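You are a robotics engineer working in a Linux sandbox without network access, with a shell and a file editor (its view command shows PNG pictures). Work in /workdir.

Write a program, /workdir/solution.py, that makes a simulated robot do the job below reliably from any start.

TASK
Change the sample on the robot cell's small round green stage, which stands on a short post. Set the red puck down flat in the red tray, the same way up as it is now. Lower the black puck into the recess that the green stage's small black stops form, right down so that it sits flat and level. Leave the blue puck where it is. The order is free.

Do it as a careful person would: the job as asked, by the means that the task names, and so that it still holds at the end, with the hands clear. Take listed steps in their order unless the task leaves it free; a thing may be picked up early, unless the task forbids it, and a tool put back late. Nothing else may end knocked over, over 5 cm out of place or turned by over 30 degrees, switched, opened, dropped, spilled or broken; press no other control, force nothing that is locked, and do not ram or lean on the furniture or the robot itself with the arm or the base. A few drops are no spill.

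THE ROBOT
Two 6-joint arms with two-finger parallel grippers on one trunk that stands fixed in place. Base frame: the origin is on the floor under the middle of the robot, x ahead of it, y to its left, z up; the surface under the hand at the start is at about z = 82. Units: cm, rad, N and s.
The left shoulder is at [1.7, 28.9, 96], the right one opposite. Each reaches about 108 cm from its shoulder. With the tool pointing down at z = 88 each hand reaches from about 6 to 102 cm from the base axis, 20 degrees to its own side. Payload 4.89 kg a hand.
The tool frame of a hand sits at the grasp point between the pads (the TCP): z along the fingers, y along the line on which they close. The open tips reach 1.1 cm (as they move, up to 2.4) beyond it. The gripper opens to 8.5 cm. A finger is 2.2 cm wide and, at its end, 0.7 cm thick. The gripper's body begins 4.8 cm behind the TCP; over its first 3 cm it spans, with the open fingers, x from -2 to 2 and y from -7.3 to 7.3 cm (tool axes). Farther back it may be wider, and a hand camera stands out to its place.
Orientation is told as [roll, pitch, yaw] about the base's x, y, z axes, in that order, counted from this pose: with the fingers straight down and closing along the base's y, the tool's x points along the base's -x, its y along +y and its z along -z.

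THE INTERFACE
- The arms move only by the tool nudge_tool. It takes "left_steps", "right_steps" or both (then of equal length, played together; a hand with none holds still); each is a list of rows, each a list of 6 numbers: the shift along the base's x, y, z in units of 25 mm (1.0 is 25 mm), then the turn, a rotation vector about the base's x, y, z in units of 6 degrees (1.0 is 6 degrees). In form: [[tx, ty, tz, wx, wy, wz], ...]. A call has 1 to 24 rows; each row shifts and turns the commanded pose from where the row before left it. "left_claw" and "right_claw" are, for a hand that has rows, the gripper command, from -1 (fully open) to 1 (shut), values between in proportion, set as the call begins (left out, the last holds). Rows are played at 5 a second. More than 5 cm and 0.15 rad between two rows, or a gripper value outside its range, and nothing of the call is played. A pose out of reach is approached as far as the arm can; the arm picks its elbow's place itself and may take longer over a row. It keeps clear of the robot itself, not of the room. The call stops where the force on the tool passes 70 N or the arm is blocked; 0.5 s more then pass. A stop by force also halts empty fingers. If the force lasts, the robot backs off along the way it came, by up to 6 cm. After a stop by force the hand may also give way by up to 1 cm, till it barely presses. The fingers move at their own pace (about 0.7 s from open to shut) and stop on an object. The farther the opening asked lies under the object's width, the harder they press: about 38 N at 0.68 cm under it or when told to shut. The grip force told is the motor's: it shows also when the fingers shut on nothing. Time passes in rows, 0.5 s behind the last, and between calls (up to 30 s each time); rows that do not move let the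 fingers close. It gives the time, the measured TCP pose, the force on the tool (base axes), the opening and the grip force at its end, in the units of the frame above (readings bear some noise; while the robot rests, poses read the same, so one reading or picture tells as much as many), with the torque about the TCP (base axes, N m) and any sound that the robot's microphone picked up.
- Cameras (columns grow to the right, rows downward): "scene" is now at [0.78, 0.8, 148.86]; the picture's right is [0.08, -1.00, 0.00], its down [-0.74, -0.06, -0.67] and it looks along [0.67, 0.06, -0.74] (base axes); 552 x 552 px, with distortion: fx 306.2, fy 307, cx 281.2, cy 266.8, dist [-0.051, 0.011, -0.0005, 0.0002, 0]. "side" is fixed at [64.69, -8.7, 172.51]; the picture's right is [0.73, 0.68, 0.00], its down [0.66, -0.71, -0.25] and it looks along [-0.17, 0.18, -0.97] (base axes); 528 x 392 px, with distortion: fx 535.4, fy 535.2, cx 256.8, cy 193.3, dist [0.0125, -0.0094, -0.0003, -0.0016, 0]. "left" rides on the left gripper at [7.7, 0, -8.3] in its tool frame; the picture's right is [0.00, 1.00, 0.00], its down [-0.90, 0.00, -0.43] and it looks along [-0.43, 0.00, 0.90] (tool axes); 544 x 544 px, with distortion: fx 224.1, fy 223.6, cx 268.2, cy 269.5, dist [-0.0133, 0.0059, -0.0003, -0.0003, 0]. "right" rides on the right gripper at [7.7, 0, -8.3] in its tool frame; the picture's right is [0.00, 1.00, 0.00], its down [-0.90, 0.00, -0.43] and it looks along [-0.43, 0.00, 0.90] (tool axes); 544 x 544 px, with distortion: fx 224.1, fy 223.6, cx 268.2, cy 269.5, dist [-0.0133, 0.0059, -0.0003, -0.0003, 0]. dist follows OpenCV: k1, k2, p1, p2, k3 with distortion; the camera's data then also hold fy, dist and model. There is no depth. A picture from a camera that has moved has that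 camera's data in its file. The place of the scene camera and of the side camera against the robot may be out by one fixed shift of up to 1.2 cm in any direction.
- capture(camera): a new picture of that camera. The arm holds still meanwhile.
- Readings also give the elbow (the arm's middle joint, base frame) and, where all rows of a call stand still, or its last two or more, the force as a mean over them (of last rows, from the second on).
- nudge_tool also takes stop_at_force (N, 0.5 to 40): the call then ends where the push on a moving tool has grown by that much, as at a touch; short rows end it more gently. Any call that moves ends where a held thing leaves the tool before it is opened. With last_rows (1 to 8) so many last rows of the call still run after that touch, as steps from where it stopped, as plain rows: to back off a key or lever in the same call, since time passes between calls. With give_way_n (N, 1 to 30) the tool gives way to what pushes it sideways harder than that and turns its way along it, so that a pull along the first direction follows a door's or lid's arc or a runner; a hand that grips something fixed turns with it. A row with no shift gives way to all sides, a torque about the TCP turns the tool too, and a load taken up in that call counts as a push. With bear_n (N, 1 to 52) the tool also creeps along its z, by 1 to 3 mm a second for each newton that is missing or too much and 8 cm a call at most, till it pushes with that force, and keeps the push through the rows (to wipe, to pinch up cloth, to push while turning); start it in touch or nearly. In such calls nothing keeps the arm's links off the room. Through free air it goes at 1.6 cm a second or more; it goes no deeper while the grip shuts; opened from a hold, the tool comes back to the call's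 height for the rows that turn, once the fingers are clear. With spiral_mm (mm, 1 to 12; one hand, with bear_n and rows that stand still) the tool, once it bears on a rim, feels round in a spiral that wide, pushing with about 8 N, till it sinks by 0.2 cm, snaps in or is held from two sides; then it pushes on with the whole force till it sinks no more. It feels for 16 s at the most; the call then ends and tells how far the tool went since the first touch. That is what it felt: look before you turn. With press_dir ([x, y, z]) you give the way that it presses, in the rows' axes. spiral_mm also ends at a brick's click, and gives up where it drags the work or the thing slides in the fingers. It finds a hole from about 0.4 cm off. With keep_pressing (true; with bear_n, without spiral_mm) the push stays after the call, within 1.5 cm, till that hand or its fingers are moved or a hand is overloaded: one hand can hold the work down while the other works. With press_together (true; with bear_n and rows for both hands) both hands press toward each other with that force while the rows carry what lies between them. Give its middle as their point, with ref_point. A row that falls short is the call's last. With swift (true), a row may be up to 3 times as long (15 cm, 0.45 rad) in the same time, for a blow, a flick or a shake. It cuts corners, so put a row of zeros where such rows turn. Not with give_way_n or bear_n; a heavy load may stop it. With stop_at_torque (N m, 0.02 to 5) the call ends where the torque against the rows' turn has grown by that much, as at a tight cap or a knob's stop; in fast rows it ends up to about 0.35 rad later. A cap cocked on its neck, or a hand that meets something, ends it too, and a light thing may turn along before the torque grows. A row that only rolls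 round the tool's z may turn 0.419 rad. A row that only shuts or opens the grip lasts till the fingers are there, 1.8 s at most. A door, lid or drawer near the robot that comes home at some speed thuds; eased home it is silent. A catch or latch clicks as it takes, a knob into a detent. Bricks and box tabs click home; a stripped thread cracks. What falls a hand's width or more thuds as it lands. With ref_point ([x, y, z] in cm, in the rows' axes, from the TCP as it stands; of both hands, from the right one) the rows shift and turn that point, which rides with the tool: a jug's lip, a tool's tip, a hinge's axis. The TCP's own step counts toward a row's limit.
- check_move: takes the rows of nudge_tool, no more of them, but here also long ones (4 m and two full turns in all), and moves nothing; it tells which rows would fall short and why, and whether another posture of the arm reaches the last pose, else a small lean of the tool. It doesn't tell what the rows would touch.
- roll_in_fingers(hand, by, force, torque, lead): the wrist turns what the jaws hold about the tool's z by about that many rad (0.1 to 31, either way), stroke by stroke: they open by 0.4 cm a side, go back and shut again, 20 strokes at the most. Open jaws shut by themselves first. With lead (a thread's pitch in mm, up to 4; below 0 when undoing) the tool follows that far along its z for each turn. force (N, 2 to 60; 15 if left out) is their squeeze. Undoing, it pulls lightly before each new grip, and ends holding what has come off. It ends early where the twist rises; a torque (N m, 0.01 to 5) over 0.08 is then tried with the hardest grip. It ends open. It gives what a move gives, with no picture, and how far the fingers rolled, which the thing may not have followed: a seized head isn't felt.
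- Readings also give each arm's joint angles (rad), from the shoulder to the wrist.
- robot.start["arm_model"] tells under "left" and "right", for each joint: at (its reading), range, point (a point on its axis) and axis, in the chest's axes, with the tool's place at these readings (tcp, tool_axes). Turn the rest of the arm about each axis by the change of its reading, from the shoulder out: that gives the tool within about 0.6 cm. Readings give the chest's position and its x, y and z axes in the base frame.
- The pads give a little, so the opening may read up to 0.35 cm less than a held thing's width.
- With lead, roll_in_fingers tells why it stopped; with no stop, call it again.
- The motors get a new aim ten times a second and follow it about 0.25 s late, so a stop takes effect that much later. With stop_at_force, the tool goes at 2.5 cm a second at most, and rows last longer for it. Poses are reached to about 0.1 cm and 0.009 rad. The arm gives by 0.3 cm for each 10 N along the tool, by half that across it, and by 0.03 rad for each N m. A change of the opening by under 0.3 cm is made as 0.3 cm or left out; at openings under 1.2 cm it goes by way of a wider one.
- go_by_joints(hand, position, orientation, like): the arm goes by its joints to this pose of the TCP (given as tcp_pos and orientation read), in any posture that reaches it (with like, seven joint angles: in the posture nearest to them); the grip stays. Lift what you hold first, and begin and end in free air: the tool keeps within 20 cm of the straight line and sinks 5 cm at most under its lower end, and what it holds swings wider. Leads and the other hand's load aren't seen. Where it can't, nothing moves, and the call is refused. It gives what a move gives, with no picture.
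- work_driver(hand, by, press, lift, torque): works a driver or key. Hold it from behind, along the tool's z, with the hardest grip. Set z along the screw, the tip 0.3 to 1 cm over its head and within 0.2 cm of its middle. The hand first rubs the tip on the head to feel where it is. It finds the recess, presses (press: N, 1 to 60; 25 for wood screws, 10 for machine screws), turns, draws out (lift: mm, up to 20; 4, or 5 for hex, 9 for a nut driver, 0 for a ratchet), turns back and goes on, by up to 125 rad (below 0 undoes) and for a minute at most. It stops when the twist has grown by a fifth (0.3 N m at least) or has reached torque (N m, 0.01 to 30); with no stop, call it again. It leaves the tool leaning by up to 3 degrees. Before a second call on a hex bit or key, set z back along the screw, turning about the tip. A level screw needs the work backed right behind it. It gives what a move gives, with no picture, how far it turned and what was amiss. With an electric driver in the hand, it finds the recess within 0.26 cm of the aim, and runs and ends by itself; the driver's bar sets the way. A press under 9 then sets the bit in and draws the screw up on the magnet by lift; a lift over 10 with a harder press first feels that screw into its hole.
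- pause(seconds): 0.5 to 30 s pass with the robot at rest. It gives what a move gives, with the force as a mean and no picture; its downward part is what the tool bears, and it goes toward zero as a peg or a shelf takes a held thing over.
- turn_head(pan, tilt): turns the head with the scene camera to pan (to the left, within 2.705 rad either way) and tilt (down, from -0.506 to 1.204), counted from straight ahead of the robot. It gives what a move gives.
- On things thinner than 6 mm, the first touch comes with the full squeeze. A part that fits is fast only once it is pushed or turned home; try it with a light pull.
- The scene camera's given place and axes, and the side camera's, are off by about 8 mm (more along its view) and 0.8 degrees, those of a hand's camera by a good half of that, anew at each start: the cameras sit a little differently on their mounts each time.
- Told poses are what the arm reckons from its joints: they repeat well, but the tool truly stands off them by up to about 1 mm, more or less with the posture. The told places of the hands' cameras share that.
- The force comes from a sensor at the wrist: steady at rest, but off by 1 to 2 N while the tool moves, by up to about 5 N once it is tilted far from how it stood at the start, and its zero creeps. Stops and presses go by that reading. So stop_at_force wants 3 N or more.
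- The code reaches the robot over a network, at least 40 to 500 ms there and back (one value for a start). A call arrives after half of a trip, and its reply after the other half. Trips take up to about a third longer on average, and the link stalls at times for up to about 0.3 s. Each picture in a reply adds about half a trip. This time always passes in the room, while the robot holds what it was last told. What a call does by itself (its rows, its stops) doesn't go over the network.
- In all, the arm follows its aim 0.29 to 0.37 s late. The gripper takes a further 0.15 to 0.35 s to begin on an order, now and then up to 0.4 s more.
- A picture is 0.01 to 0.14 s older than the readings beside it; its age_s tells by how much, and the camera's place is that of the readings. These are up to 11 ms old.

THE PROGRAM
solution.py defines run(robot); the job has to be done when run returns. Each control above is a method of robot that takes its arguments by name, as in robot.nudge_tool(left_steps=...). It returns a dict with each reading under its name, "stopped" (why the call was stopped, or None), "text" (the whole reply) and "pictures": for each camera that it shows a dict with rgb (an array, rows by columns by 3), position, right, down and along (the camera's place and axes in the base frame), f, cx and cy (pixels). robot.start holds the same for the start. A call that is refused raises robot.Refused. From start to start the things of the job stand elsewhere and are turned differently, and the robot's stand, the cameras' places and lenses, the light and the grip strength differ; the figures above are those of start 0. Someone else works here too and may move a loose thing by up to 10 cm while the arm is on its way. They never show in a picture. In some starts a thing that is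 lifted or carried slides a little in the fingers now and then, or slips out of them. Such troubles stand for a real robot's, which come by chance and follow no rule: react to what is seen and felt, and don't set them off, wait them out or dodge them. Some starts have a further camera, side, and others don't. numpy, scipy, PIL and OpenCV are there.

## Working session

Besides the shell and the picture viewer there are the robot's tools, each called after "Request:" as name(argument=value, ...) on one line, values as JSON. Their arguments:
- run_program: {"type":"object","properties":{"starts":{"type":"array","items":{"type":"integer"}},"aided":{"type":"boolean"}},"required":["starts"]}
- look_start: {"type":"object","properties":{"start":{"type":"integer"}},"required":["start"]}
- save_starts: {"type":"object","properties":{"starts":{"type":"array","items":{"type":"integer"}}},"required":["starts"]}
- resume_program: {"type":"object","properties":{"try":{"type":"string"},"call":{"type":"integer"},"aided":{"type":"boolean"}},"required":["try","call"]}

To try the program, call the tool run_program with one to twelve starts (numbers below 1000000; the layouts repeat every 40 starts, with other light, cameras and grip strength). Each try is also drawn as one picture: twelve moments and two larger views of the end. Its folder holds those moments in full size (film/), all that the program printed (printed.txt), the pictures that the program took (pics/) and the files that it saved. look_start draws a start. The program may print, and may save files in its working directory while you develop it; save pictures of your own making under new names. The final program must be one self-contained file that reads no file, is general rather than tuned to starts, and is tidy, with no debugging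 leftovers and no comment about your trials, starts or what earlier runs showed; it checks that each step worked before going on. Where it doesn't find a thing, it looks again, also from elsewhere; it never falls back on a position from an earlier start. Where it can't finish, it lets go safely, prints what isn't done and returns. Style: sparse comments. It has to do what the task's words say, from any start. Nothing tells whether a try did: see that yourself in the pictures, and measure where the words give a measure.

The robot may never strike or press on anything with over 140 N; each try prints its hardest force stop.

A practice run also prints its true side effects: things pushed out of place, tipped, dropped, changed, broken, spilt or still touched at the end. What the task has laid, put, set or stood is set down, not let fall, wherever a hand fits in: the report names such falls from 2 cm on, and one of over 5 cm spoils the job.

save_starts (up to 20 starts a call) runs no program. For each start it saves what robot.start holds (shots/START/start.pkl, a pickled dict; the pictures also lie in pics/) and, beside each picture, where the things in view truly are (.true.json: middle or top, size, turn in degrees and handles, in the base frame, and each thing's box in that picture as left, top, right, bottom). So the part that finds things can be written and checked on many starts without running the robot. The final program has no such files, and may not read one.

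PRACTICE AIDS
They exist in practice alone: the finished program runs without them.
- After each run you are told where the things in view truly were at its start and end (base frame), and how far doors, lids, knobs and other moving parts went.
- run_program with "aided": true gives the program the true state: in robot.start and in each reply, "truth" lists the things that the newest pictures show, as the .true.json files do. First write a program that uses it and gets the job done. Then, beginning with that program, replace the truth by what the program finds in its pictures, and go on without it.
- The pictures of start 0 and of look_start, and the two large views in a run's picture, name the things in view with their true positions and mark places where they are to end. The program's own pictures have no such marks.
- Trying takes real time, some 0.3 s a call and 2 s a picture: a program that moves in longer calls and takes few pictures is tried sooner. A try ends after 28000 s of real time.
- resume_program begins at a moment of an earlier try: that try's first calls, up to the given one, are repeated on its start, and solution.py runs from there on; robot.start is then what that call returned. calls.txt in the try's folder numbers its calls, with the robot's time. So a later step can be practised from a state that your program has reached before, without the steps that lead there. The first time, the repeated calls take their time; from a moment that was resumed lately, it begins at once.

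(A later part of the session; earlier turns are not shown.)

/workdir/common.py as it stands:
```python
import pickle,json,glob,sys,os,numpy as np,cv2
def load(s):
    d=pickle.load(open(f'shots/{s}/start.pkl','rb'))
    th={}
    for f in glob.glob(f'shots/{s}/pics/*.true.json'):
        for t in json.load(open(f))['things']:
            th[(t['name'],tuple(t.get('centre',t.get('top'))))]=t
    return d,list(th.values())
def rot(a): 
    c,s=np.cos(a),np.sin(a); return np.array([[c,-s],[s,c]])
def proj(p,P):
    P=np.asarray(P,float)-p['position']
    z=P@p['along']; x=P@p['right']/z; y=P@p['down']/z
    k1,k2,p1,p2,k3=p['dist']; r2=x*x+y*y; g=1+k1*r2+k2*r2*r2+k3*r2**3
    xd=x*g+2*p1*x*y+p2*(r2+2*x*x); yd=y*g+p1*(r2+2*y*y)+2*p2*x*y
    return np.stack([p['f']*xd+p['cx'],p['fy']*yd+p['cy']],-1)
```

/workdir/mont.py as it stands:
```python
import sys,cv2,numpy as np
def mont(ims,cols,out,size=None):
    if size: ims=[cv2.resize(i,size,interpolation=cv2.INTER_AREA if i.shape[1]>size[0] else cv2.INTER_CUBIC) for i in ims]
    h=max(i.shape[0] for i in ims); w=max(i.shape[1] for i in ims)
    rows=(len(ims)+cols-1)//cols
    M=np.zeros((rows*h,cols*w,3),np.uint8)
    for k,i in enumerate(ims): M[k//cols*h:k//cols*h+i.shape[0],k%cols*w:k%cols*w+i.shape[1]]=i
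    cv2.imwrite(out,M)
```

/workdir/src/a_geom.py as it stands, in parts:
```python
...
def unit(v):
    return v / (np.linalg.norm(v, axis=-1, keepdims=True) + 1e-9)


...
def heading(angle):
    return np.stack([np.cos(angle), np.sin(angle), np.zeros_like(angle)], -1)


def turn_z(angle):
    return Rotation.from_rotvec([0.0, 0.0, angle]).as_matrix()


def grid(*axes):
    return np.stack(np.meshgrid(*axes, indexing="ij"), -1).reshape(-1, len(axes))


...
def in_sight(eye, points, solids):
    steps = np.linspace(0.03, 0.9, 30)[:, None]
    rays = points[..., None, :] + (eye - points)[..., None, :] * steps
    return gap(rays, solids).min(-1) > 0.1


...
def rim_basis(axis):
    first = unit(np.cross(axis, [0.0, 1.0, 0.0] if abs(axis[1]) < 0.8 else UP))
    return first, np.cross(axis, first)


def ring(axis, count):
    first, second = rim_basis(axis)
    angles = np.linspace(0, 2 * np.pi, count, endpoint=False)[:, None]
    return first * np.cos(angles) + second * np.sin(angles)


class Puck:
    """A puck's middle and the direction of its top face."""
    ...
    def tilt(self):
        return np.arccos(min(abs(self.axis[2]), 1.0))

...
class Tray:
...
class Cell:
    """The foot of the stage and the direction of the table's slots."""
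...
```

```bash
cd /workdir; cat > src/b_vision.py <<'E'


class View:
    """One picture with its camera; width is the opening of the fingers that show in it."""

    def __init__(self, picture, width=None):
        self.told_eye = np.array(picture["position"], float)
        self.told_axes = np.stack([picture[k] for k in ("right", "down", "along")], 1)
        self.focal = np.array([picture["f"], picture.get("fy", picture["f"])])
        self.middle = np.array([picture["cx"], picture["cy"]])
        self.dist = picture.get("dist", np.zeros(5))
        self.width = width
        self.mount(np.zeros(6))
        rgb = np.asarray(picture["rgb"], np.float32) + 1
        upper = rgb[:len(rgb) * 3 // 5:3, ::3].reshape(-1, 3)
        paleness = upper.min(1) / upper.max(1)
        self.rgb = rgb / np.median(upper[paleness >= np.median(paleness)], 0)
        self.images = {}

    def mount(self, error):
        """Correct the told place by a shift and a turn in the camera's own axes."""
        self.eye = self.told_eye + self.told_axes @ error[:3]
        self.axes = self.told_axes @ Rotation.from_rotvec(error[3:]).as_matrix()
        return self

    def image(self, colour):
        """A picture that is bright where things have this colour."""
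        if colour not in self.images:
            rgb = cv2.GaussianBlur(self.rgb, (0, 0), 0.8)
            if colour == "black":
                self.images[colour] = -0.5 * np.log(rgb.max(2) + 0.08)
            else:
                k = ("red", "green", "blue").index(colour)
                excess = rgb[..., k] - np.delete(rgb, k, 2).max(2)
                self.images[colour] = np.sqrt(np.maximum(excess, 0) / np.maximum(rgb[..., k], 0.5) ** 0.5 + 0.05)
        return self.images[colour]

    def scale(self, point):
        return self.focal[0] / max((point - self.eye) @ self.axes[:, 2], 1.0)

    def project(self, points):
        local = (points - self.eye) @ self.axes
        flat = np.clip(local[..., :2] / np.maximum(local[..., 2:], 0.01), -2, 2)
        x, y = flat[..., 0], flat[..., 1]
        k1, k2, p1, p2, k3 = self.dist
        r2 = x * x + y * y
        radial = 1 + r2 * (k1 + r2 * (k2 + r2 * k3))
        bent = np.stack([x * radial + 2 * p1 * x * y + p2 * (r2 + 2 * x * x),
                         y * radial + 2 * p2 * x * y + p1 * (r2 + 2 * y * y)], -1)
        return bent * self.focal + self.middle

    def shows(self, points, solids=()):
        pixels = self.project(points)
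        shown = ((pixels > 4) & (pixels < np.array(self.rgb.shape[1::-1]) - 5)).all(-1)
        if self.width is not None:
            shown &= past_fingers((pixels - self.middle) / self.focal, self.width)
        return shown & in_sight(self.eye, points, solids) if len(solids) else shown

    def colour_at(self, points):
        return np.median(sample(self.rgb, self.project(points)), 0)


def past_fingers(slopes, width):
    across, down = abs(slopes[..., 0]), slopes[..., 1]
    inner = width / 2 / 12.6
    return (down < 0.64) & ((down < 0.1 + 0.5 * np.maximum(across - inner - 0.15, 0)) | (across < inner + 0.12 * down - 0.02))


def sample(image, pixels):
    flat = pixels.reshape(-1, 2).astype(np.float32)
    padded = np.resize(flat, (len(flat) // 512 + 1, 512, 2))
    values = cv2.remap(image, padded, None, cv2.INTER_LINEAR, borderMode=cv2.BORDER_REPLICATE)
    return values.reshape(-1, *image.shape[2:])[:len(flat)].reshape(pixels.shape[:-1] + image.shape[2:])


def disc(radius, size=None):
    size = int(np.ceil(size or radius))
    return (np.hypot(*np.mgrid[-size:size + 1, -size:size + 1]) <= radius).astype(np.float32)


class TopView:
    """A picture redrawn on a level plane."""

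    def __init__(self, view, cell, area, step, height, solids=()):
        self.step = step
        self.points = cell.points(area, step, height).reshape(len(np.arange(area[0], area[1], step)), -1, 3)
        self.view, self.pixels = view, view.project(self.points)
        self.valid = view.shows(self.points).astype(np.float32)
        if len(solids):
            free = in_sight(view.eye, self.points[::3, ::3], solids).repeat(3, 0).repeat(3, 1)
            self.valid *= free[:self.valid.shape[0], :self.valid.shape[1]]

    def image(self, colour):
        return sample(self.view.image(colour), self.pixels)

    def mean(self, image, kernel):
        """Mean of the shown pixels under the kernel, and the share of it that is shown."""
        share, total = (cv2.filter2D(i, -1, kernel / kernel.sum(), borderType=cv2.BORDER_CONSTANT)
                        for i in (self.valid, image * self.valid))
        return total / np.maximum(share, 0.02), share

    def contrast(self, image, inner, near, far):
        inside, shown = self.mean(image, disc(inner / self.step))
        outside, around = self.mean(image, disc(far / self.step) - disc(near / self.step, far / self.step))
        return np.where((shown > 0.55) & (around > 0.25), inside - outside, 0)

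    def peaks(self, score, floor, count):
        tops = (score > floor) & (score >= cv2.dilate(score, disc(2.0 / self.step).astype(np.uint8)))
        order = np.argsort(-score[tops])[:count]
        return list(zip(score[tops][order], self.points[tops][order]))


def stage_guesses(view, cell, area):
    """Round green patches at the height of the stage, best first."""
    top = TopView(view, cell, area, 0.4, STAGE_RISE)
    green = top.contrast(np.minimum(top.image("green"), 0.65), STAGE_R, STAGE_R + 0.8, STAGE_R + 2.6)
    loaded = np.minimum(np.maximum(top.image("green"), top.image("red")), 0.65)
    filled = top.contrast(loaded, STAGE_R, STAGE_R + 0.8, STAGE_R + 2.6)
    return top.peaks(np.where(green > 0.04, green + filled, 0).astype(np.float32), 0.22, 2)


def slot_direction(views, cell):
    """The direction of the table's slots that points away from the robot."""
    angles = np.radians(np.arange(-90, 90, 0.25)) + np.arctan2(cell.foot[1], cell.foot[0])
    power = np.zeros(len(angles))
    for view in views:
        top = TopView(view, cell, (-24, 24, -24, 24), 0.5, 0.0)
        dark, offsets = top.image("black"), (top.points - cell.foot)[top.valid > 0]
        ripple = np.clip(dark - top.mean(dark, disc(SLOT_PITCH / 0.5))[0], -0.3, 0.3)[top.valid > 0]
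        ripple *= np.maximum(1 - (offsets ** 2).sum(1) / 24 ** 2, 0)
        phase = (offsets @ heading(angles + np.pi / 2).T * 2 * np.pi / SLOT_PITCH).astype(np.float32)
        power += np.hypot(ripple @ np.cos(phase), ripple @ np.sin(phase))
    return angles[power.argmax()]


def cylinder_outline(radius, height):
    """Gives the silhouette, as points and tangents in the body's axes, for an eye in those axes."""
    radial = ring(UP, 64)
    tangent = np.cross(UP, radial)

    def outline(eye):
        wall = radial @ eye > radius
        parts = []
        for end in (-1, 1):
            keep = wall != (end * eye[2] > height / 2)
            parts.append(np.c_[radial[keep] * radius + UP * end * height / 2, tangent[keep]])
        count = int(10 * height / radius * np.linalg.norm(unit(eye)[:2]))
        for k in np.flatnonzero(wall != np.roll(wall, 1)):
            heights = np.linspace(-height / 2, height / 2, count + 2)[1:-1, None]
            parts.append(np.c_[radial[k] * radius + UP * heights, np.tile(UP, (count, 1))])
        return np.hsplit(np.concatenate(parts), 2)
    return outline


def box_outline(half):
    def outline(eye):
        parts = []
        for k in range(3):
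            i, j = (k + 1) % 3, (k + 2) % 3
            for a, b in grid([-1, 1], [-1, 1]):
                if (a * eye[i] > half[i]) != (b * eye[j] > half[j]) and half[k] > 2:
                    edge = np.zeros((int(4 * half[k]), 6))
                    edge[:, k] = np.linspace(0.5 - half[k], half[k] - 0.5, len(edge))
                    edge[:, i], edge[:, j], edge[:, 3 + k] = a * half[i], b * half[j], 1
                    parts.append(edge)
        return np.hsplit(np.concatenate(parts), 2)
    return outline


def find_edges(image, pixels, normals, reach):
    """Where the image falls most steeply along each outward normal, and by how much."""
    offsets = np.arange(-reach - 0.5, reach + 1, 0.5)
    line_points = pixels[:, None] + normals[:, None] * offsets[:, None]
    fall = sample(image, line_points - 1.25 * normals[:, None]) - sample(image, line_points + 1.25 * normals[:, None])
    before, at, after = fall[:, :-2], fall[:, 1:-1], fall[:, 2:]
    merit = np.where((at >= before) & (at > after), at, 0) * np.exp(-0.7 * (offsets[1:-1] / reach) ** 2)
    rows, best = np.arange(len(pixels)), merit.argmax(1)
    before, at, after = before[rows, best], at[rows, best], after[rows, best]
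    shift = offsets[1:-1][best] + np.clip(0.25 * (after - before) / np.maximum(2 * at - before - after, 1e-6), -0.5, 0.5)
    return pixels + normals * shift[:, None], np.where(merit[rows, best] > 0, at, 0)


def fit_outline(views, colour, outline, place, start, spread, reaches, solids=()):
    """Pull a body's silhouette onto the edges in the views.

    place(values, view) gives the body's middle and axes; start and spread are the values' prior;
    reaches are the search lengths, in cm. Gives the values, the share of the shown silhouette that
    lies on an edge, and the share that is shown.
    """
    values, spread = np.r_[start, 0.0], np.r_[spread, 0.3]
    prior = values.copy()

    def misses(trial, marks):
        out = []
        for view, points, normals, edges in marks:
            middle, axes = place(trial[:-1], view)
            out.append(((view.project(middle + points @ axes.T) - edges) * normals).sum(1) + trial[-1])
        return np.concatenate(out)

    for reach in reaches:
        marks, shown, total = [], 0, 0
        for view in views:
            middle, axes = place(values[:-1], view)
            points, tangents = outline((view.eye - middle) @ axes)
            total += len(points)
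            keep = view.shows(middle + points @ axes.T, solids)
            if keep.sum() < 8:
                continue
            points, tangents, shown = points[keep], tangents[keep], shown + keep.sum()
            pixels = view.project(middle + points @ axes.T)
            normals = unit(view.project(middle + (points + 0.05 * tangents) @ axes.T) - pixels)[:, ::-1] * [1, -1]
            normals *= np.sign(((pixels - view.project(middle)) * normals).sum(1))[:, None]
            span = max(2.0, round(reach * view.scale(middle)))
            edges, falls = find_edges(view.image(colour), pixels, normals, span)
            keep = falls > 0.04
            marks.append((view, points[keep], normals[keep], edges[keep]))
        if sum(len(mark[1]) for mark in marks) < 12:
            return values[:-1], 0.0, 0.0
        for tolerance in np.maximum(0.7, span * np.array([0.5, 0.3, 0.2, 0.15])):
            miss = misses(values, marks)
            slopes = np.stack([misses(values + 0.01 * step, marks) - miss for step in np.diag(spread)], 1) / 0.01
            weights = 0.5 / (1 + (miss / tolerance) ** 2) ** 2
            system = slopes.T @ (slopes * weights[:, None]) + np.eye(len(values))
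            values = values - spread * np.linalg.solve(system, slopes.T @ (weights * miss) + (values - prior) / spread)
    return values[:-1], (abs(misses(values, marks)) < 1.2).sum() / shown, shown / total


def fit_stage(views, seat, solids, calibrate):
    """The seat of the stage; with calibrate, also the error in the camera's mount."""
    def place(values, view):
        if calibrate:
            view.mount(values[3:])
        return values[:3] - UP * STAGE_THICK / 2, np.eye(3)

    spread = [2, 2, calibrate, 0.3, 0.3, 0.3, 0.006, 0.006, 0.006] if calibrate else [0.5, 0.5, 0.01]
    start = np.r_[seat, np.zeros(len(spread) - 3)]
    values, support, shown = fit_outline(views, "green", cylinder_outline(STAGE_R, STAGE_THICK), place, start, spread,
                                         (1.2, 0.8, 0.4, 0.2) if calibrate else (0.5, 0.2), solids)
    return values[:3], values[3:], support if shown > 0.25 else 0.0


def has_colour(rgb, colour):
    tint = np.ptp(rgb) / (rgb.max() + 0.15)
    if colour == "black":
        return tint < 0.22 and rgb.max() < 1.3
    return tint > 0.25 and ("red", "green", "blue")[rgb.argmax()] == colour


def fit_puck(views, colour, guess, solids, loose=False):
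    """Refine a guess at a resting puck; loose also frees its height and tilt."""
    first, second = rim_basis(guess.axis)
    frame = np.stack([first, second, guess.axis], 1)

    def place(values, _):
        return values[:3], Rotation.from_rotvec(values[3:]).as_matrix() @ frame

    spread = [1.5, 1.5, 0.4, 0.12, 0.12, 1e-4] if loose else [1.5, 1.5, 0.01, 1e-4, 1e-4, 0.3 if guess.lying else 1e-4]
    values, support, shown = fit_outline(views, colour, cylinder_outline(PUCK_R - 0.03, PUCK_H - 0.06), place,
                                         np.r_[guess.centre, 0, 0, 0], spread, (1.0, 0.6, 0.3, 0.15), solids)
    puck = Puck(values[:3], place(values, None)[1][:, 2])
    body = puck.centre + np.concatenate([ring(unit(views[0].eye - puck.centre), 12) * r for r in (0.5, 1.0)])
    return puck, support * min(1.0, shown / 0.6) * has_colour(views[0].colour_at(body), colour)


def fit_tray(views, guess, solids):
    def place(values, _):
        return np.r_[values[:2], guess.foot[2] + TRAY_H / 2], turn_z(values[2])

    values, support, shown = fit_outline(views, "red", box_outline(np.r_[TRAY_HALF, TRAY_H / 2] - 0.05), place,
                                         np.r_[guess.foot[:2], guess.yaw], [2, 2, 0.3], (1.5, 1.0, 0.5, 0.25), solids)
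    return Tray(np.r_[values[:2], guess.foot[2]], values[2]), support * min(1.0, shown / 0.5)


def find_tray(view, cell, solids):
    top = TopView(view, cell, TABLE_AREA, 0.4, TRAY_H / 2, solids)
    red = np.clip((top.image("red") - 0.33) / 0.1, 0, 1) * top.valid
    offsets = grid(*[np.arange(-24, 25) * 0.4] * 2, [0])
    guesses = []
    for yaw in np.radians(np.arange(0, 180, 10)):
        beyond = (abs(offsets @ turn_z(yaw))[:, :2] - TRAY_HALF).max(1).reshape(49, 49)
        kernel = np.where(beyond < 0, 1.0, np.where(beyond < 2, -1.0, 0.0)).astype(np.float32)
        score = cv2.filter2D(red, -1, np.maximum(kernel, 0)) * 2 - cv2.filter2D(top.valid, -1, np.maximum(kernel, 0))
        score += cv2.filter2D(red, -1, np.minimum(kernel, 0))
        guesses += [(s, point, yaw) for s, point in top.peaks(score / (beyond < 0).sum(), 0.2, 1)]
    guesses.sort(key=lambda guess: -guess[0])
    fits = [fit_tray([view], Tray(point - UP * TRAY_H / 2, cell.yaw + yaw), solids) for _, point, yaw in guesses[:2]]
    return max(fits, key=lambda fit: fit[1], default=(None, 0.0))


def find_puck(view, colour, cell, solids, floors):
    """The best fit of a puck that stands or lies on one of the floors, each an area and a height."""
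    best = None, 0.0
    for area, height in floors:
        top = TopView(view, cell, area, 0.25, height + PUCK_H / 2, solids)
        image = cv2.morphologyEx(top.image(colour), cv2.MORPH_OPEN, disc(0.9 / 0.25).astype(np.uint8))
        for _, point in top.peaks(top.contrast(image, 1.4, 2.8, 3.6).astype(np.float32), 0.03, 8):
            fits = [fit_puck([view], colour, Puck(point), solids)]
            if fits[0][1] < 0.8 and has_colour(view.colour_at(point + ring(UP, 12) * 0.7), colour):
                for axis in heading(np.radians(np.arange(0, 180, 30))):
                    puck, support = fit_puck([view], colour, Puck(point + UP * (PUCK_R - PUCK_H / 2), axis), solids)
                    fits.append((puck, support - 0.08))
            best = max(fits + [best], key=lambda fit: fit[1])
            if best[1] > 0.85:
                break
    return best


def fit_held(view, tool_at, axes, expected):
    """The puck in the fingers, in the tool frame: it can only slide and turn between the pads."""
    shade = cv2.GaussianBlur(np.log(view.rgb + 0.1), (0, 0), 0.9)
    slopes = [cv2.Sobel(shade, cv2.CV_32F, *d, scale=1 / 8) for d in ((1, 0), (0, 1))]
    up = 1 if expected.axis @ (CAMERA_AT - expected.centre) > 0 else -1
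    base = np.arctan2(up * expected.axis[0], -up * expected.axis[2])
    arcs = [(PUCK_H / 2 - 0.04, np.radians(np.arange(-72, 73, 6))), (PUCK_H / 2 - 0.04, np.radians(np.arange(114, 247, 6))),
            (0.04 - PUCK_H / 2, np.radians(np.arange(-54, 55, 6)))]
    heights = np.concatenate([np.full(len(a), h) for h, a in arcs])
    angles = np.concatenate([a for _, a in arcs])

    def merit(trials):
        turn = base + trials[:, 2:]
        axis = np.stack([np.sin(turn), 0 * turn, -np.cos(turn)], -1)
        near = np.stack([np.cos(turn), 0 * turn, np.sin(turn)], -1)
        middle = expected.centre * [1, 0, 1] + trials[:, None, [0, 0, 1]] * [1, 0, 1] + axis * heights[:, None]
        pixels, ahead = (view.project(tool_at + (middle + (PUCK_R - 0.03) * (
            near * np.cos(a)[:, None] + np.outer(np.sin(a), [0, 1, 0]))) @ axes.T) for a in (angles, angles + 0.02))
        along = unit(ahead - pixels)
        gx, gy = sample(slopes[0], pixels), sample(slopes[1], pixels)
        across = np.linalg.norm(gx * along[..., 1:] - gy * along[..., :1], axis=-1)
        strength = np.maximum(across - np.linalg.norm(gx * along[..., :1] + gy * along[..., 1:], axis=-1), 0)
        return (strength / (strength + 0.08)).mean(1)

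    def climb(trial):
        for step in (0.06, 0.06, 0.03, 0.03, 0.015):
            trials = trial + grid(*[np.arange(-2, 3)] * 3) * [step, step, step / 3]
            scores = merit(trials)
            trial = trials[scores.argmax()]
        return trial, scores.max()

    trials = grid(np.arange(-1.4, 1.41, 0.1), np.arange(-1.0, 1.61, 0.1), np.arange(-0.42, 0.43, 0.06))
    fits = [climb(trial) for trial in [np.zeros(3), *trials[np.argsort(-merit(trials))[:4]]]]
    trial, score = max(fits, key=lambda fit: fit[1] - 0.02 * min(1.0, np.linalg.norm(fit[0] * [2, 2, 6])))
    turn = base + trial[2]
    return Puck(expected.centre * [1, 0, 1] + [trial[0], 0, trial[1]], up * np.array([np.sin(turn), 0, -np.cos(turn)])), score
E
cat > lib.py <<'E'
from common import load
import pickle,time,sys,glob,json,os
from mont import mont
for f in ('a_geom','b_vision'): exec(compile(open(f'src/{f}.py').read(),f'src/{f}.py','exec'))
E
cat > tcoarse.py <<'E'
from lib import *
for s in range(40):
    d,th=load(s)
    n=[t for t in th if 'nest' in t['name']][0]; out=f'{s:2d}'
    t=time.time()
    for c,p in d['pictures'].items():
        v=View(p,8.5 if c in HANDS else None)
        g=stage_guesses(v,Cell([0,0,82],0),(35,112,-60,60))
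        out+=f' | {c[:2]} '+' '.join(f'{sc:.2f}@{np.linalg.norm(pt-n["top"]):.1f}' for sc,pt in g)
        if g: out+=f' y{np.degrees(slot_direction([v],Cell(g[0][1]-UP*8,0)))-n["yaw"]:.1f}'
    print(out,round(time.time()-t,1))
E
python3 tcoarse.py
```

```text
 0 | sc 0.40@2.4 y-0.8 | ri  | le 0.43@1.1 y0.3 | si 0.52@1.2 y0.3 0.4
 1 | sc 0.43@1.8 y-0.6 | ri  | le 0.43@0.6 y0.1 | si 0.51@1.1 y0.2 0.3
 2 | sc 0.34@1.6 y0.6 | ri  | le 0.44@0.9 y-0.1 | si 0.51@1.0 0.26@39.0 y0.1 0.3
 3 | sc 0.32@1.3 y-0.4 | ri  | le  | si 0.48@1.8 0.28@44.5 y-0.5 0.3
 4 | sc 0.33@0.6 y-0.2 | ri  | le 0.35@0.4 y-0.1 | si 0.53@0.9 0.25@42.5 y-0.6 0.3
 5 | sc 0.31@0.3 y0.2 | ri 0.39@2.1 y-0.2 | le 0.41@0.4 y0.6 | si 0.50@0.7 0.27@45.9 y-0.1 0.4
 6 | sc 0.40@0.3 y0.5 | ri 0.45@2.0 y0.6 | le 0.40@0.6 y0.5 | si 0.48@0.3 0.25@40.0 y0.2 0.4
 7 | sc 0.26@1.5 y1.1 | ri 0.44@0.9 y0.8 | le 0.44@0.4 y-0.2 | si 0.50@1.2 0.24@45.1 y-0.1 0.4
 8 | sc 0.40@2.9 y0.2 | ri 0.43@2.0 y-1.3 | le 0.40@1.1 y0.0 | si 0.53@0.7 0.23@44.2 y0.2 0.3
 9 | sc 0.33@1.6 y-0.4 | ri 0.47@0.8 y0.5 | le 0.22@2.8 y0.2 | si 0.42@0.6 y-0.3 0.4
10 | sc 0.38@0.4 y0.1 | ri  | le  | si 0.47@0.9 y-0.1 0.3
11 | sc 0.30@1.1 y0.7 | ri 0.24@42.9 y-25.9 | le 0.23@2.9 y0.1 | si 0.48@1.1 y0.5 0.3
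12 | sc  | ri  | le 0.29@1.6 y-0.3 | si 0.50@0.7 0.24@44.0 y0.3 0.3
13 | sc 0.35@1.2 y0.3 | ri 0.50@1.0 y-0.9 | le 0.45@0.9 y-0.0 | si 0.51@0.9 y-0.0 0.4
14 | sc 0.34@2.9 y-0.5 | ri  | le 0.25@1.7 y-0.1 | si 0.48@0.5 0.24@45.2 y-0.4 0.3
15 | sc  | ri  | le  | si 0.49@1.2 0.28@37.5 y0.5 0.2
16 | sc 0.29@1.2 y0.3 | ri 0.24@3.7 y-0.8 | le 0.41@0.8 y-0.1 | si 0.50@0.7 y-0.4 0.4
17 | sc 0.34@1.4 y0.2 | ri 0.45@1.3 0.23@47.3 y0.8 | le  | si 0.44@0.5 0.28@42.8 y0.6 0.3
18 | sc 0.46@1.0 y0.6 | ri 0.23@43.7 y0.0 | le 0.23@2.3 y0.0 | si 0.48@1.1 0.26@43.2 y0.3 0.3
19 | sc 0.34@1.9 y0.9 | ri 0.49@1.5 0.26@51.0 y0.6 | le  | si 0.48@0.8 y-0.3 0.3
20 | sc 0.27@0.6 y0.8 | ri 0.42@1.8 y-0.7 | le 0.36@0.1 y-0.0 | si 0.49@0.7 y-0.0 0.4
21 | sc  | ri 0.44@2.8 y0.4 | le 0.49@0.6 y-0.6 | si 0.49@0.4 y-0.1 0.3
22 | sc 0.39@3.5 y-0.2 | ri 0.44@0.6 y1.1 | le 0.47@0.8 y0.6 | si 0.47@0.1 0.26@42.1 y0.4 0.3
23 | sc 0.35@3.1 y0.6 | ri 0.51@2.0 y0.5 | le  | si 0.45@1.1 y0.7 0.3
24 | sc 0.42@0.6 y0.8 | ri 0.48@2.0 y1.4 | le  | si 0.51@1.4 0.25@41.1 y0.7 0.3
25 | sc 0.35@0.9 y-0.6 | ri 0.47@1.1 y0.2 | le 0.40@0.8 y0.1 | si 0.48@0.8 y-0.7 0.4
26 | sc 0.25@1.7 y1.3 | ri 0.35@2.0 y0.6 | le 0.39@0.5 y0.6 | si 0.45@0.7 y1.0 0.3
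27 | sc 0.34@1.5 y-0.2 | ri 0.45@2.4 y0.4 | le 0.42@0.4 y-0.2 | si 0.45@1.1 y-0.1 0.3
28 | sc 0.34@0.7 y0.1 | ri 0.52@1.4 y-0.3 | le 0.41@1.6 y-0.0 | si 0.47@0.4 0.26@40.7 y0.3 0.4
29 | sc 0.29@0.4 y-0.5 | ri 0.47@1.0 y-0.6 | le 0.29@1.9 y-0.5 | si 0.51@0.2 0.23@43.3 y-0.5 0.3
30 | sc 0.40@0.2 y0.5 | ri  | le  | si 0.50@1.3 0.24@43.0 y0.5 0.3
31 | sc 0.40@0.2 y0.1 | ri  | le  | si 0.50@1.4 y-0.0 0.3
32 | sc 0.39@1.7 y-0.1 | ri  | le 0.35@0.9 y-0.4 | si 0.50@0.5 y-0.3 0.3
33 | sc 0.39@2.3 y0.7 | ri 0.46@1.1 y-0.2 | le 0.46@0.9 y-0.1 | si 0.47@0.6 0.23@42.3 y0.1 0.3
34 | sc 0.35@0.6 y-0.7 | ri  | le  | si 0.46@0.6 0.29@40.7 y-0.9 0.3
35 | sc 0.34@2.1 y-0.0 | ri 0.46@0.9 y0.9 | le 0.43@0.3 y-0.3 | si 0.49@0.9 0.22@42.0 y0.2 0.3
36 | sc 0.28@2.0 y-0.1 | ri 0.42@1.3 y-1.1 | le  | si 0.50@0.9 0.25@38.5 y-0.3 0.3
37 | sc 0.38@2.3 y-0.1 | ri  | le 0.45@0.0 y-0.2 | si 0.52@0.9 0.29@42.3 y-0.3 0.3
38 | sc 0.29@1.5 y0.3 | ri  | le  | si 0.43@0.8 y-0.3 0.3
39 | sc 0.23@0.8 y-0.3 | ri  | le 0.40@0.8 y0.2 | si 0.50@0.1 y-0.5 0.3
```

```bash
cd /workdir && ls -la . src runs && cat src/a_geom.py
```

```text
.:
total 76
drwxr-xr-x  8 agent agent 4096 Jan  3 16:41 .
drwxr-xr-x 22 root  root  4096 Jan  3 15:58 ..
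-rw-r--r--  1 agent agent 2803 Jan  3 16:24 cal0.py
-rw-r--r--  1 agent agent  703 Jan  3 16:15 common.py
-rw-r--r--  1 agent agent  177 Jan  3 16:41 lib.py
-rw-r--r--  1 agent agent  808 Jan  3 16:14 lst.py
-rw-r--r--  1 agent agent  446 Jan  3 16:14 mont.py
-rw-r--r--  1 agent agent 1575 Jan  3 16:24 ov.py
drwxr-xr-x  2 agent agent 4096 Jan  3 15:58 pics
-rw-r--r--  1 agent agent 1480 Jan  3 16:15 rect.py
drwxr-xr-x  5 agent agent 4096 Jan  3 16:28 runs
drwxr-xr-x 42 agent agent 4096 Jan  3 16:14 shots
-rw-r--r--  1 agent agent 3526 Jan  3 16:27 solution.py
drwxr-xr-x  2 agent agent 4096 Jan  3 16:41 src
drwxr-xr-x  3 agent agent 4096 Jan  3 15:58 start0
-rw-r--r--  1 agent agent  509 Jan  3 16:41 tcoarse.py
-rw-r--r--  1 agent agent 1588 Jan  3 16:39 tplan.py
-rw-r--r--  1 agent agent 1987 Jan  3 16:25 tri.py
drwxr-xr-x  2 agent agent 4096 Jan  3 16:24 v

runs:
total 20
drwxr-xr-x 5 agent agent 4096 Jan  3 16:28 .
drwxr-xr-x 8 agent agent 4096 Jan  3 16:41 ..
drwxr-xr-x 4 agent agent 4096 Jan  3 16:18 003_start0
drwxr-xr-x 4 agent agent 4096 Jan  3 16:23 004_start22
drwxr-xr-x 4 agent agent 4096 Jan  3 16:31 005_start22

src:
total 44
drwxr-xr-x 2 agent agent  4096 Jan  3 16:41 .
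drwxr-xr-x 8 agent agent  4096 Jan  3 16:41 ..
-rw-r--r-- 1 agent agent 14349 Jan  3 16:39 a_geom.py
-rw-r--r-- 1 agent agent 17948 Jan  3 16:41 b_vision.py
"""Change the sample on the green stage: red puck into the red tray, black puck into the recess.

Lengths are cm. A hand pose is (x, y, z, yaw, lean); lean tips the tool about the line on which
the fingers close. A solid is an upright prism (x, y, yaw, half x, half y, rounding, foot, top).
"""
import heapq

import cv2
import numpy as np
from scipy.spatial.transform import Rotation

HANDS = ("left", "right")
UP = np.array([0.0, 0.0, 1.0])
TOOL_DOWN = np.diag([-1.0, 1.0, -1.0])

TABLE_Z = 82.0
PUCK_R, PUCK_H, PUCK_RING = 2.0, 2.5, 1.62
STAGE_RISE, STAGE_R, STAGE_THICK, STOP_H, RECESS_PLAY = 8.0, 3.6, 1.0, 0.6, 0.3
TRAY_HALF, TRAY_H, TRAY_WALL, TRAY_FLOOR = np.array([7.0, 4.25]), 2.5, 0.5, 0.4
SLOT_PITCH = 4.0
LOOSE_H = 3.4

# The cell's fittings as boxes (x0, x1, y0, y1, foot, top), measured from the foot of the stage;
# x runs along the table's slots, away from the control panel.
FITTINGS = np.array([
    [-26.3, 40.3, -50.0, -25.8, 0.0, 0.9],      # conveyor: base plate
    [-8.4, -2.0, -41.0, -28.4, 0.0, 16.2],      # supports and motor
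    [2.5, 9.5, -41.0, -28.6, 0.0, 11.0],
    [1.8, 10.4, -41.0, -27.3, 9.8, 18.7],
    [14.4, 17.1, -31.0, -27.9, 0.0, 20.0],
    [19.2, 24.8, -41.0, -29.0, 0.0, 18.3],
    [-15.5, 34.0, -43.0, -31.5, 18.5, 23.2],    # belt
    [-14.5, 4.5, -38.5, -33.6, 22.0, 27.4],     # pusher and its hoses
    [-3.0, 12.0, -50.0, -36.0, 0.0, 28.5],
    [-23.5, -14.2, -46.5, -32.4, 0.0, 29.0],    # columns
    [31.0, 40.0, -47.0, -32.4, 0.0, 24.0],
    [-21.5, -15.0, -12.0, -8.4, 0.0, 12.3],     # sensors
    [-25.0, -18.2, -22.7, -19.0, 0.0, 13.4],
    [-28.0, -21.5, -1.7, 2.0, 0.0, 13.4],
    [-20.7, -14.4, 8.8, 12.7, 0.0, 11.3],
    [-31.0, -22.0, 19.0, 50.0, 0.0, 17.0],
    [-22.0, 8.0, 33.0, 62.0, 0.0, 23.0],        # second stage and funnel
    [8.0, 36.0, 40.0, 64.0, 0.0, 34.0],         # cabinet
    [28.0, 52.0, 9.0, 34.0, 0.0, 75.0],         # the cell's robot
    [4.0, 30.0, 14.0, 29.0, 59.0, 85.0],
    [7.0, 15.0, 18.0, 25.2, 42.0, 60.0],
    [20.4, 40.5, -18.5, -4.2, 0.0, 3.5],        # teach pendant
    [-4.1, 4.1, -4.1, 4.1, 0.0, 0.7],           # foot of the stage
])
WORK_AREA = (-16.0, 27.0, -26.0, 8.0)
TABLE_AREA = (-31.0, 45.0, -31.0, 32.0)

UPPER_ARM, FOREARM, UPPER_OFFSET, WRIST_OFFSET, WRIST_LINK, HAND_LENGTH = 42.5, 39.2, 13.8, 13.3, 10.0, 24.2
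MAX_STRETCH, MAX_TWIST = 80.6, 2.75
CAMERA_AT = np.array([7.7, 0.0, -8.3])
CAMERA_AXES = np.array([[0.0, -0.903, -0.43], [1.0, 0.0, 0.0], [0.0, -0.43, 0.903]])
FULL_OPEN, GRIP_DEPTH = 8.5, 1.5


class Trouble(Exception):
    """A step did not work out; the job goes on from a fresh look."""


def unit(v):
    return v / (np.linalg.norm(v, axis=-1, keepdims=True) + 1e-9)


def wrap(angle):
    return (angle + np.pi) % (2 * np.pi) - np.pi


def heading(angle):
    return np.stack([np.cos(angle), np.sin(angle), np.zeros_like(angle)], -1)


def turn_z(angle):
    return Rotation.from_rotvec([0.0, 0.0, angle]).as_matrix()


def grid(*axes):
    return np.stack(np.meshgrid(*axes, indexing="ij"), -1).reshape(-1, len(axes))


def raised(poses, by):
    return poses + np.array([0.0, 0.0, by, 0.0, 0.0])


def tool_axes(poses):
    ahead, side = heading(poses[..., 3]), heading(poses[..., 3] + np.pi / 2)
    along = ahead * np.sin(poses[..., 4:]) - UP * np.cos(poses[..., 4:])
    return np.stack([np.cross(side, along), side, along], -1)


def gap(points, solids):
    """Signed distance from each point to the nearest solid."""
    x, y, z = (np.asarray(points[..., k], np.float32) for k in range(3))
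    least = np.full(x.shape, 99.0, np.float32)
    for cx, cy, yaw, hx, hy, rounding, foot, top in np.asarray(solids, np.float32):
        c, s = np.cos(yaw), np.sin(yaw)
        u, v = abs((x - cx) * c + (y - cy) * s) - hx, abs((y - cy) * c - (x - cx) * s) - hy
        flat = np.hypot(np.maximum(u, 0), np.maximum(v, 0)) + np.minimum(np.maximum(u, v), 0) - rounding
        tall = np.maximum(foot - z, z - top)
        outside = np.hypot(np.maximum(flat, 0), np.maximum(tall, 0))
        least = np.minimum(least, outside + np.minimum(np.maximum(flat, tall), 0))
    return least


def in_sight(eye, points, solids):
    steps = np.linspace(0.03, 0.9, 30)[:, None]
    rays = points[..., None, :] + (eye - points)[..., None, :] * steps
    return gap(rays, solids).min(-1) > 0.1


def slab(top):
    return [0, 0, 0, 300, 300, 0, 0, top]


def tip_reach(width):
    return np.sqrt(5.715 ** 2 - (width / 2 - 0.51) ** 2) - 3.28


def finger_balls(width):
    """The fingers' ends as balls (x, y, z, radius) in the tool frame."""
    tip, pad = tip_reach(width), width / 2
    balls = [(x, pad + 0.35, tip - back, 0.4) for x in (-0.8, 0, 0.8) for back in (0.35, 1.1)]
    balls += [(x, pad + 0.55, tip - back, 0.68) for x in (-0.55, 0.55) for back in (2.0, 3.1)]
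    return np.array(balls + [(x, -y, z, r) for x, y, z, r in balls])


def gripper_balls(width):
    """The rest of the hand, with its camera, as balls in the tool frame."""
    tip, pad = tip_reach(width), width / 2
    balls = [(x, pad + 1.0, tip - 4.8, 1.2) for x in (-0.7, 0.7)]
    for t in (0.0, 0.33, 0.67, 1.0):
        balls.append((0, (pad + 1.8) * (1 - t) + 5.9 * t, (tip - 5.4) * (1 - t) - 8.2 * t, 1.55))
    balls += [(0, 2.3, -6.8, 2.1), (-4.5, 0.7, -9.7, 1.5), (-4.5, 0.7, -12.0, 1.5)]
    balls += [(x, -y, z, r) for x, y, z, r in balls]
    balls += [(0, 0, -6.8, 2.1), (8.15, 0, -9.4, 2.1), (5.4, 0, -11.2, 1.1), (0, 0, -10.5, 3.8), (0, 0, -13.5, 4.0)]
    return np.array(balls + [(0, 0, -back, 4.3) for back in (16.5, 19.5, 22.5, 26.0)])


def rim_basis(axis):
    first = unit(np.cross(axis, [0.0, 1.0, 0.0] if abs(axis[1]) < 0.8 else UP))
    return first, np.cross(axis, first)


def ring(axis, count):
    first, second = rim_basis(axis)
    angles = np.linspace(0, 2 * np.pi, count, endpoint=False)[:, None]
    return first * np.cos(angles) + second * np.sin(angles)


class Puck:
    """A puck's middle and the direction of its top face."""

    def __init__(self, centre, axis=UP):
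        self.centre, self.axis = np.array(centre, float), unit(np.array(axis, float))

    @property
    def tilt(self):
        return np.arccos(min(abs(self.axis[2]), 1.0))

    @property
    def lying(self):
        return self.tilt > np.pi / 4

    @property
    def half_height(self):
        return PUCK_H / 2 * np.cos(self.tilt) + PUCK_R * np.sin(self.tilt)

    def solid(self):
        x, y, z = self.centre
        shape = (np.arctan2(self.axis[1], self.axis[0]), PUCK_H / 2, PUCK_R, 0) if self.lying else (0, 0, 0, PUCK_R)
        return [x, y, *shape, z - self.half_height, z + self.half_height]

    def balls(self):
        rims = [self.centre + ring(self.axis, 8) * (PUCK_R - 0.2) + self.axis * end for end in (-1.05, 1.05)]
        return np.c_[np.concatenate(rims), np.full(16, 0.3)]

    def seen_from(self, origin, axes):
        return Puck((self.centre - origin) @ axes, self.axis @ axes)


class Tray:
    def __init__(self, foot, yaw):
        self.foot, self.yaw = np.array(foot, float), yaw

    def solid(self):
        return [*self.foot[:2], self.yaw, *TRAY_HALF, 0, self.foot[2], self.foot[2] + TRAY_H]

    def walls(self):
        walls = []
        for k in (0, 1):
            half = np.where(np.arange(2) == k, TRAY_WALL / 2, TRAY_HALF)
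            for sign in (-1, 1):
                middle = self.foot + turn_z(self.yaw)[:, k] * sign * (TRAY_HALF[k] - TRAY_WALL / 2)
                walls.append([*middle[:2], self.yaw, *half, 0, self.foot[2], self.foot[2] + TRAY_H])
        return walls

    def inside(self, point):
        """How far a point lies within the walls."""
        return (TRAY_HALF - TRAY_WALL - abs((point - self.foot) @ turn_z(self.yaw))[:2]).min()


class Cell:
    """The foot of the stage and the direction of the table's slots."""

    def __init__(self, foot, yaw):
        self.foot, self.yaw = np.array(foot, float), yaw

    @property
    def seat(self):
        return self.foot + UP * STAGE_RISE

    def points(self, area, step, height=0.0):
        local = grid(np.arange(area[0], area[1], step), np.arange(area[2], area[3], step), [height])
        return self.foot + local @ turn_z(self.yaw).T

    def fittings(self):
        middle = np.c_[FITTINGS[:, :2].mean(1), FITTINGS[:, 2:4].mean(1)] @ turn_z(self.yaw)[:2, :2].T
        half = (FITTINGS[:, [1, 3]] - FITTINGS[:, [0, 2]]) / 2
        ones = np.ones(len(FITTINGS))
        return np.c_[middle + self.foot[:2], ones * self.yaw, half, ones * 0, FITTINGS[:, 4:] + self.foot[2]].tolist()

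    def stage(self):
        x, y, z = self.seat
        return [[x, y, 0, 0, 0, 1.4, self.foot[2], z], [x, y, 0, 0, 0, STAGE_R, z - STAGE_THICK, z + STOP_H]]


class Arm:
    """Reach and clearance of one arm, for many poses at a time."""

    def __init__(self, hand, start):
        model = start["arm_model"][hand]
        self.base = np.array(start["chest position"]) + np.array(model["point"][0]) @ np.array(start["chest axes"])
        self.inward = -np.sign(self.base[1])

    def bearing(self, point):
        way = point[..., :2] - self.base[:2]
        offset = np.arcsin(np.minimum(WRIST_OFFSET / np.linalg.norm(way, axis=-1), 1))
        return np.arctan2(way[..., 1], way[..., 0]) - self.inward * offset

    def unwind(self, poses):
        poses = np.array(poses, float)
        bearing = self.bearing(poses)
        poses[..., 3] = bearing + wrap(poses[..., 3] - bearing)
        return poses

    def joints(self, poses):
        along = tool_axes(poses)[..., 2]
        wrist = poses[..., :3] - HAND_LENGTH * along
        bearing = self.bearing(wrist)
        left = heading(bearing + np.pi / 2)
        bend = wrist - WRIST_LINK * unit(np.cross(along, left))
        return wrist, bend, bend - self.inward * WRIST_OFFSET * left, bearing

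    def spare_reach(self, poses):
        """Stretch left over; below zero where the arm cannot take the pose."""
        _, _, end, bearing = self.joints(poses)
        stretch = np.linalg.norm(end - self.base, axis=-1)
        fine = (abs(poses[..., 3] - bearing) < MAX_TWIST) & (stretch > 25)
        return np.where(fine, MAX_STRETCH - stretch, -9.0)

    def link_balls(self, poses):
        wrist, bend, end, bearing = self.joints(poses)
        left = heading(bearing + np.pi / 2)
        way = unit(end - self.base)
        stretch = np.minimum(np.linalg.norm(end - self.base, axis=-1, keepdims=True), UPPER_ARM + FOREARM)
        near = (UPPER_ARM ** 2 - FOREARM ** 2 + stretch ** 2) / (2 * stretch)
        elbow = self.base + way * near + np.cross(way, left) * np.sqrt(np.maximum(UPPER_ARM ** 2 - near ** 2, 0))
        offset = self.inward * UPPER_OFFSET * left
        links = [(wrist, bend, np.linspace(0, 1.1, 4), 4.3), (bend, end, np.linspace(0.2, 1.2, 5), 4.4),
                 (end, elbow, np.linspace(0.08, 0.92, 10), 4.4), (elbow, elbow + offset, np.linspace(0, 1.1, 4), 6.0),
                 (elbow + offset, self.base + offset, np.linspace(0.1, 0.6, 5), 5.5)]
        centres = [a[:, None] + (b - a)[:, None] * t[:, None] for a, b, t, _ in links]
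        return np.concatenate(centres, 1), np.concatenate([np.full(len(t), r) for _, _, t, r in links])

    def clearance(self, poses, width, solids, held=None, tip_solids=None):
        """Least gap to the solids; the fingertips and their load may be given solids of their own."""
        axes = tool_axes(poses)

        def least(balls, against):
            centres = poses[:, None, :3] + balls[:, :3] @ axes.transpose(0, 2, 1)
            return (gap(centres, against) - balls[:, 3]).min(1)

        tips = finger_balls(width) if held is None else np.r_[finger_balls(width), held.balls()]
        centres, radii = self.link_balls(poses)
        gaps = [least(tips, solids if tip_solids is None else tip_solids), least(gripper_balls(width), solids),
                (gap(centres, solids) - radii - 0.5).min(1)]
        return np.where(self.spare_reach(poses) < 0, -9.0, np.min(gaps, 0))


def pose_distance(a, b):
    return np.linalg.norm((a - b) * [1, 1, 1, 9, 20], axis=-1)


def line(start, goal, step):
    count = int(pose_distance(start, goal) / step) + 2
    return np.linspace(start, goal, count)


def find_path(start, goal, clearance, rng):
    """Shortest chain of straight moves that keeps a margin, or None."""
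    ends = np.array([start, goal])
    near = [raised(ends, by) for by in (2.5, 5, 9, 14, 20)]
    near += [ends - np.c_[tool_axes(ends)[..., 2] * by, np.zeros((2, 2))] for by in (5, 10, 16)]
    between = start + rng.uniform(-0.1, 1.1, (300, 5)) * (goal - start)
    between += rng.normal(0, 1, (300, 5)) * [7, 7, 5, 0.4, 0.15] + [-3, 0, 6, 0, 0.05]
    pool = np.concatenate(near + [between])
    pool_gaps, end_gaps = clearance(pool), clearance(ends)
    for margin in (1.8, 1.0, 0.4):
        nodes = np.r_[ends, pool[pool_gaps > margin][:60]]
        to_goal = pose_distance(nodes, goal)
        queue, done, budget = [(0.0, 0.0, [0])], set(), 350
        while queue and budget:
            _, cost, chain = heapq.heappop(queue)
            if chain[-1] in done:
                continue
            if len(chain) > 1:
                budget -= 1
                poses = line(nodes[chain[-2]], nodes[chain[-1]], 1.0)
                # The margin tapers off toward an end that is itself in close quarters.
                ramps = end_gaps - 0.15 + 0.25 * np.maximum(pose_distance(poses[:, None], ends) - 2, 0)
                if (clearance(poses) < np.minimum(margin, ramps.min(1))).any():
                    continue
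            if chain[-1] == 1:
                return nodes[chain[1:]]
            done.add(chain[-1])
            for k, step in enumerate(pose_distance(nodes, nodes[chain[-1]]) + 3):
                if k not in done:
                    heapq.heappush(queue, (cost + step + 1.3 * to_goal[k], cost + step, chain + [k]))
    return None


def grip_pose(puck, yaw, lean):
    """Poses that take a puck by its round side, as deep as the stops of the recess allow."""
    yaw, lean = np.broadcast_arrays(yaw, lean)
    height = STOP_H + 0.3 + (tip_reach(2 * PUCK_R) - GRIP_DEPTH) * np.cos(lean) + 1.1 * abs(np.sin(lean))
    poses = np.c_[np.tile(puck.centre, (yaw.size, 1)), yaw.ravel(), lean.ravel()]
    if not puck.lying:
        poses[:, 2] += height.ravel() - PUCK_H / 2
    poses[:, :3] -= GRIP_DEPTH * tool_axes(poses)[..., 2]
    return poses
```

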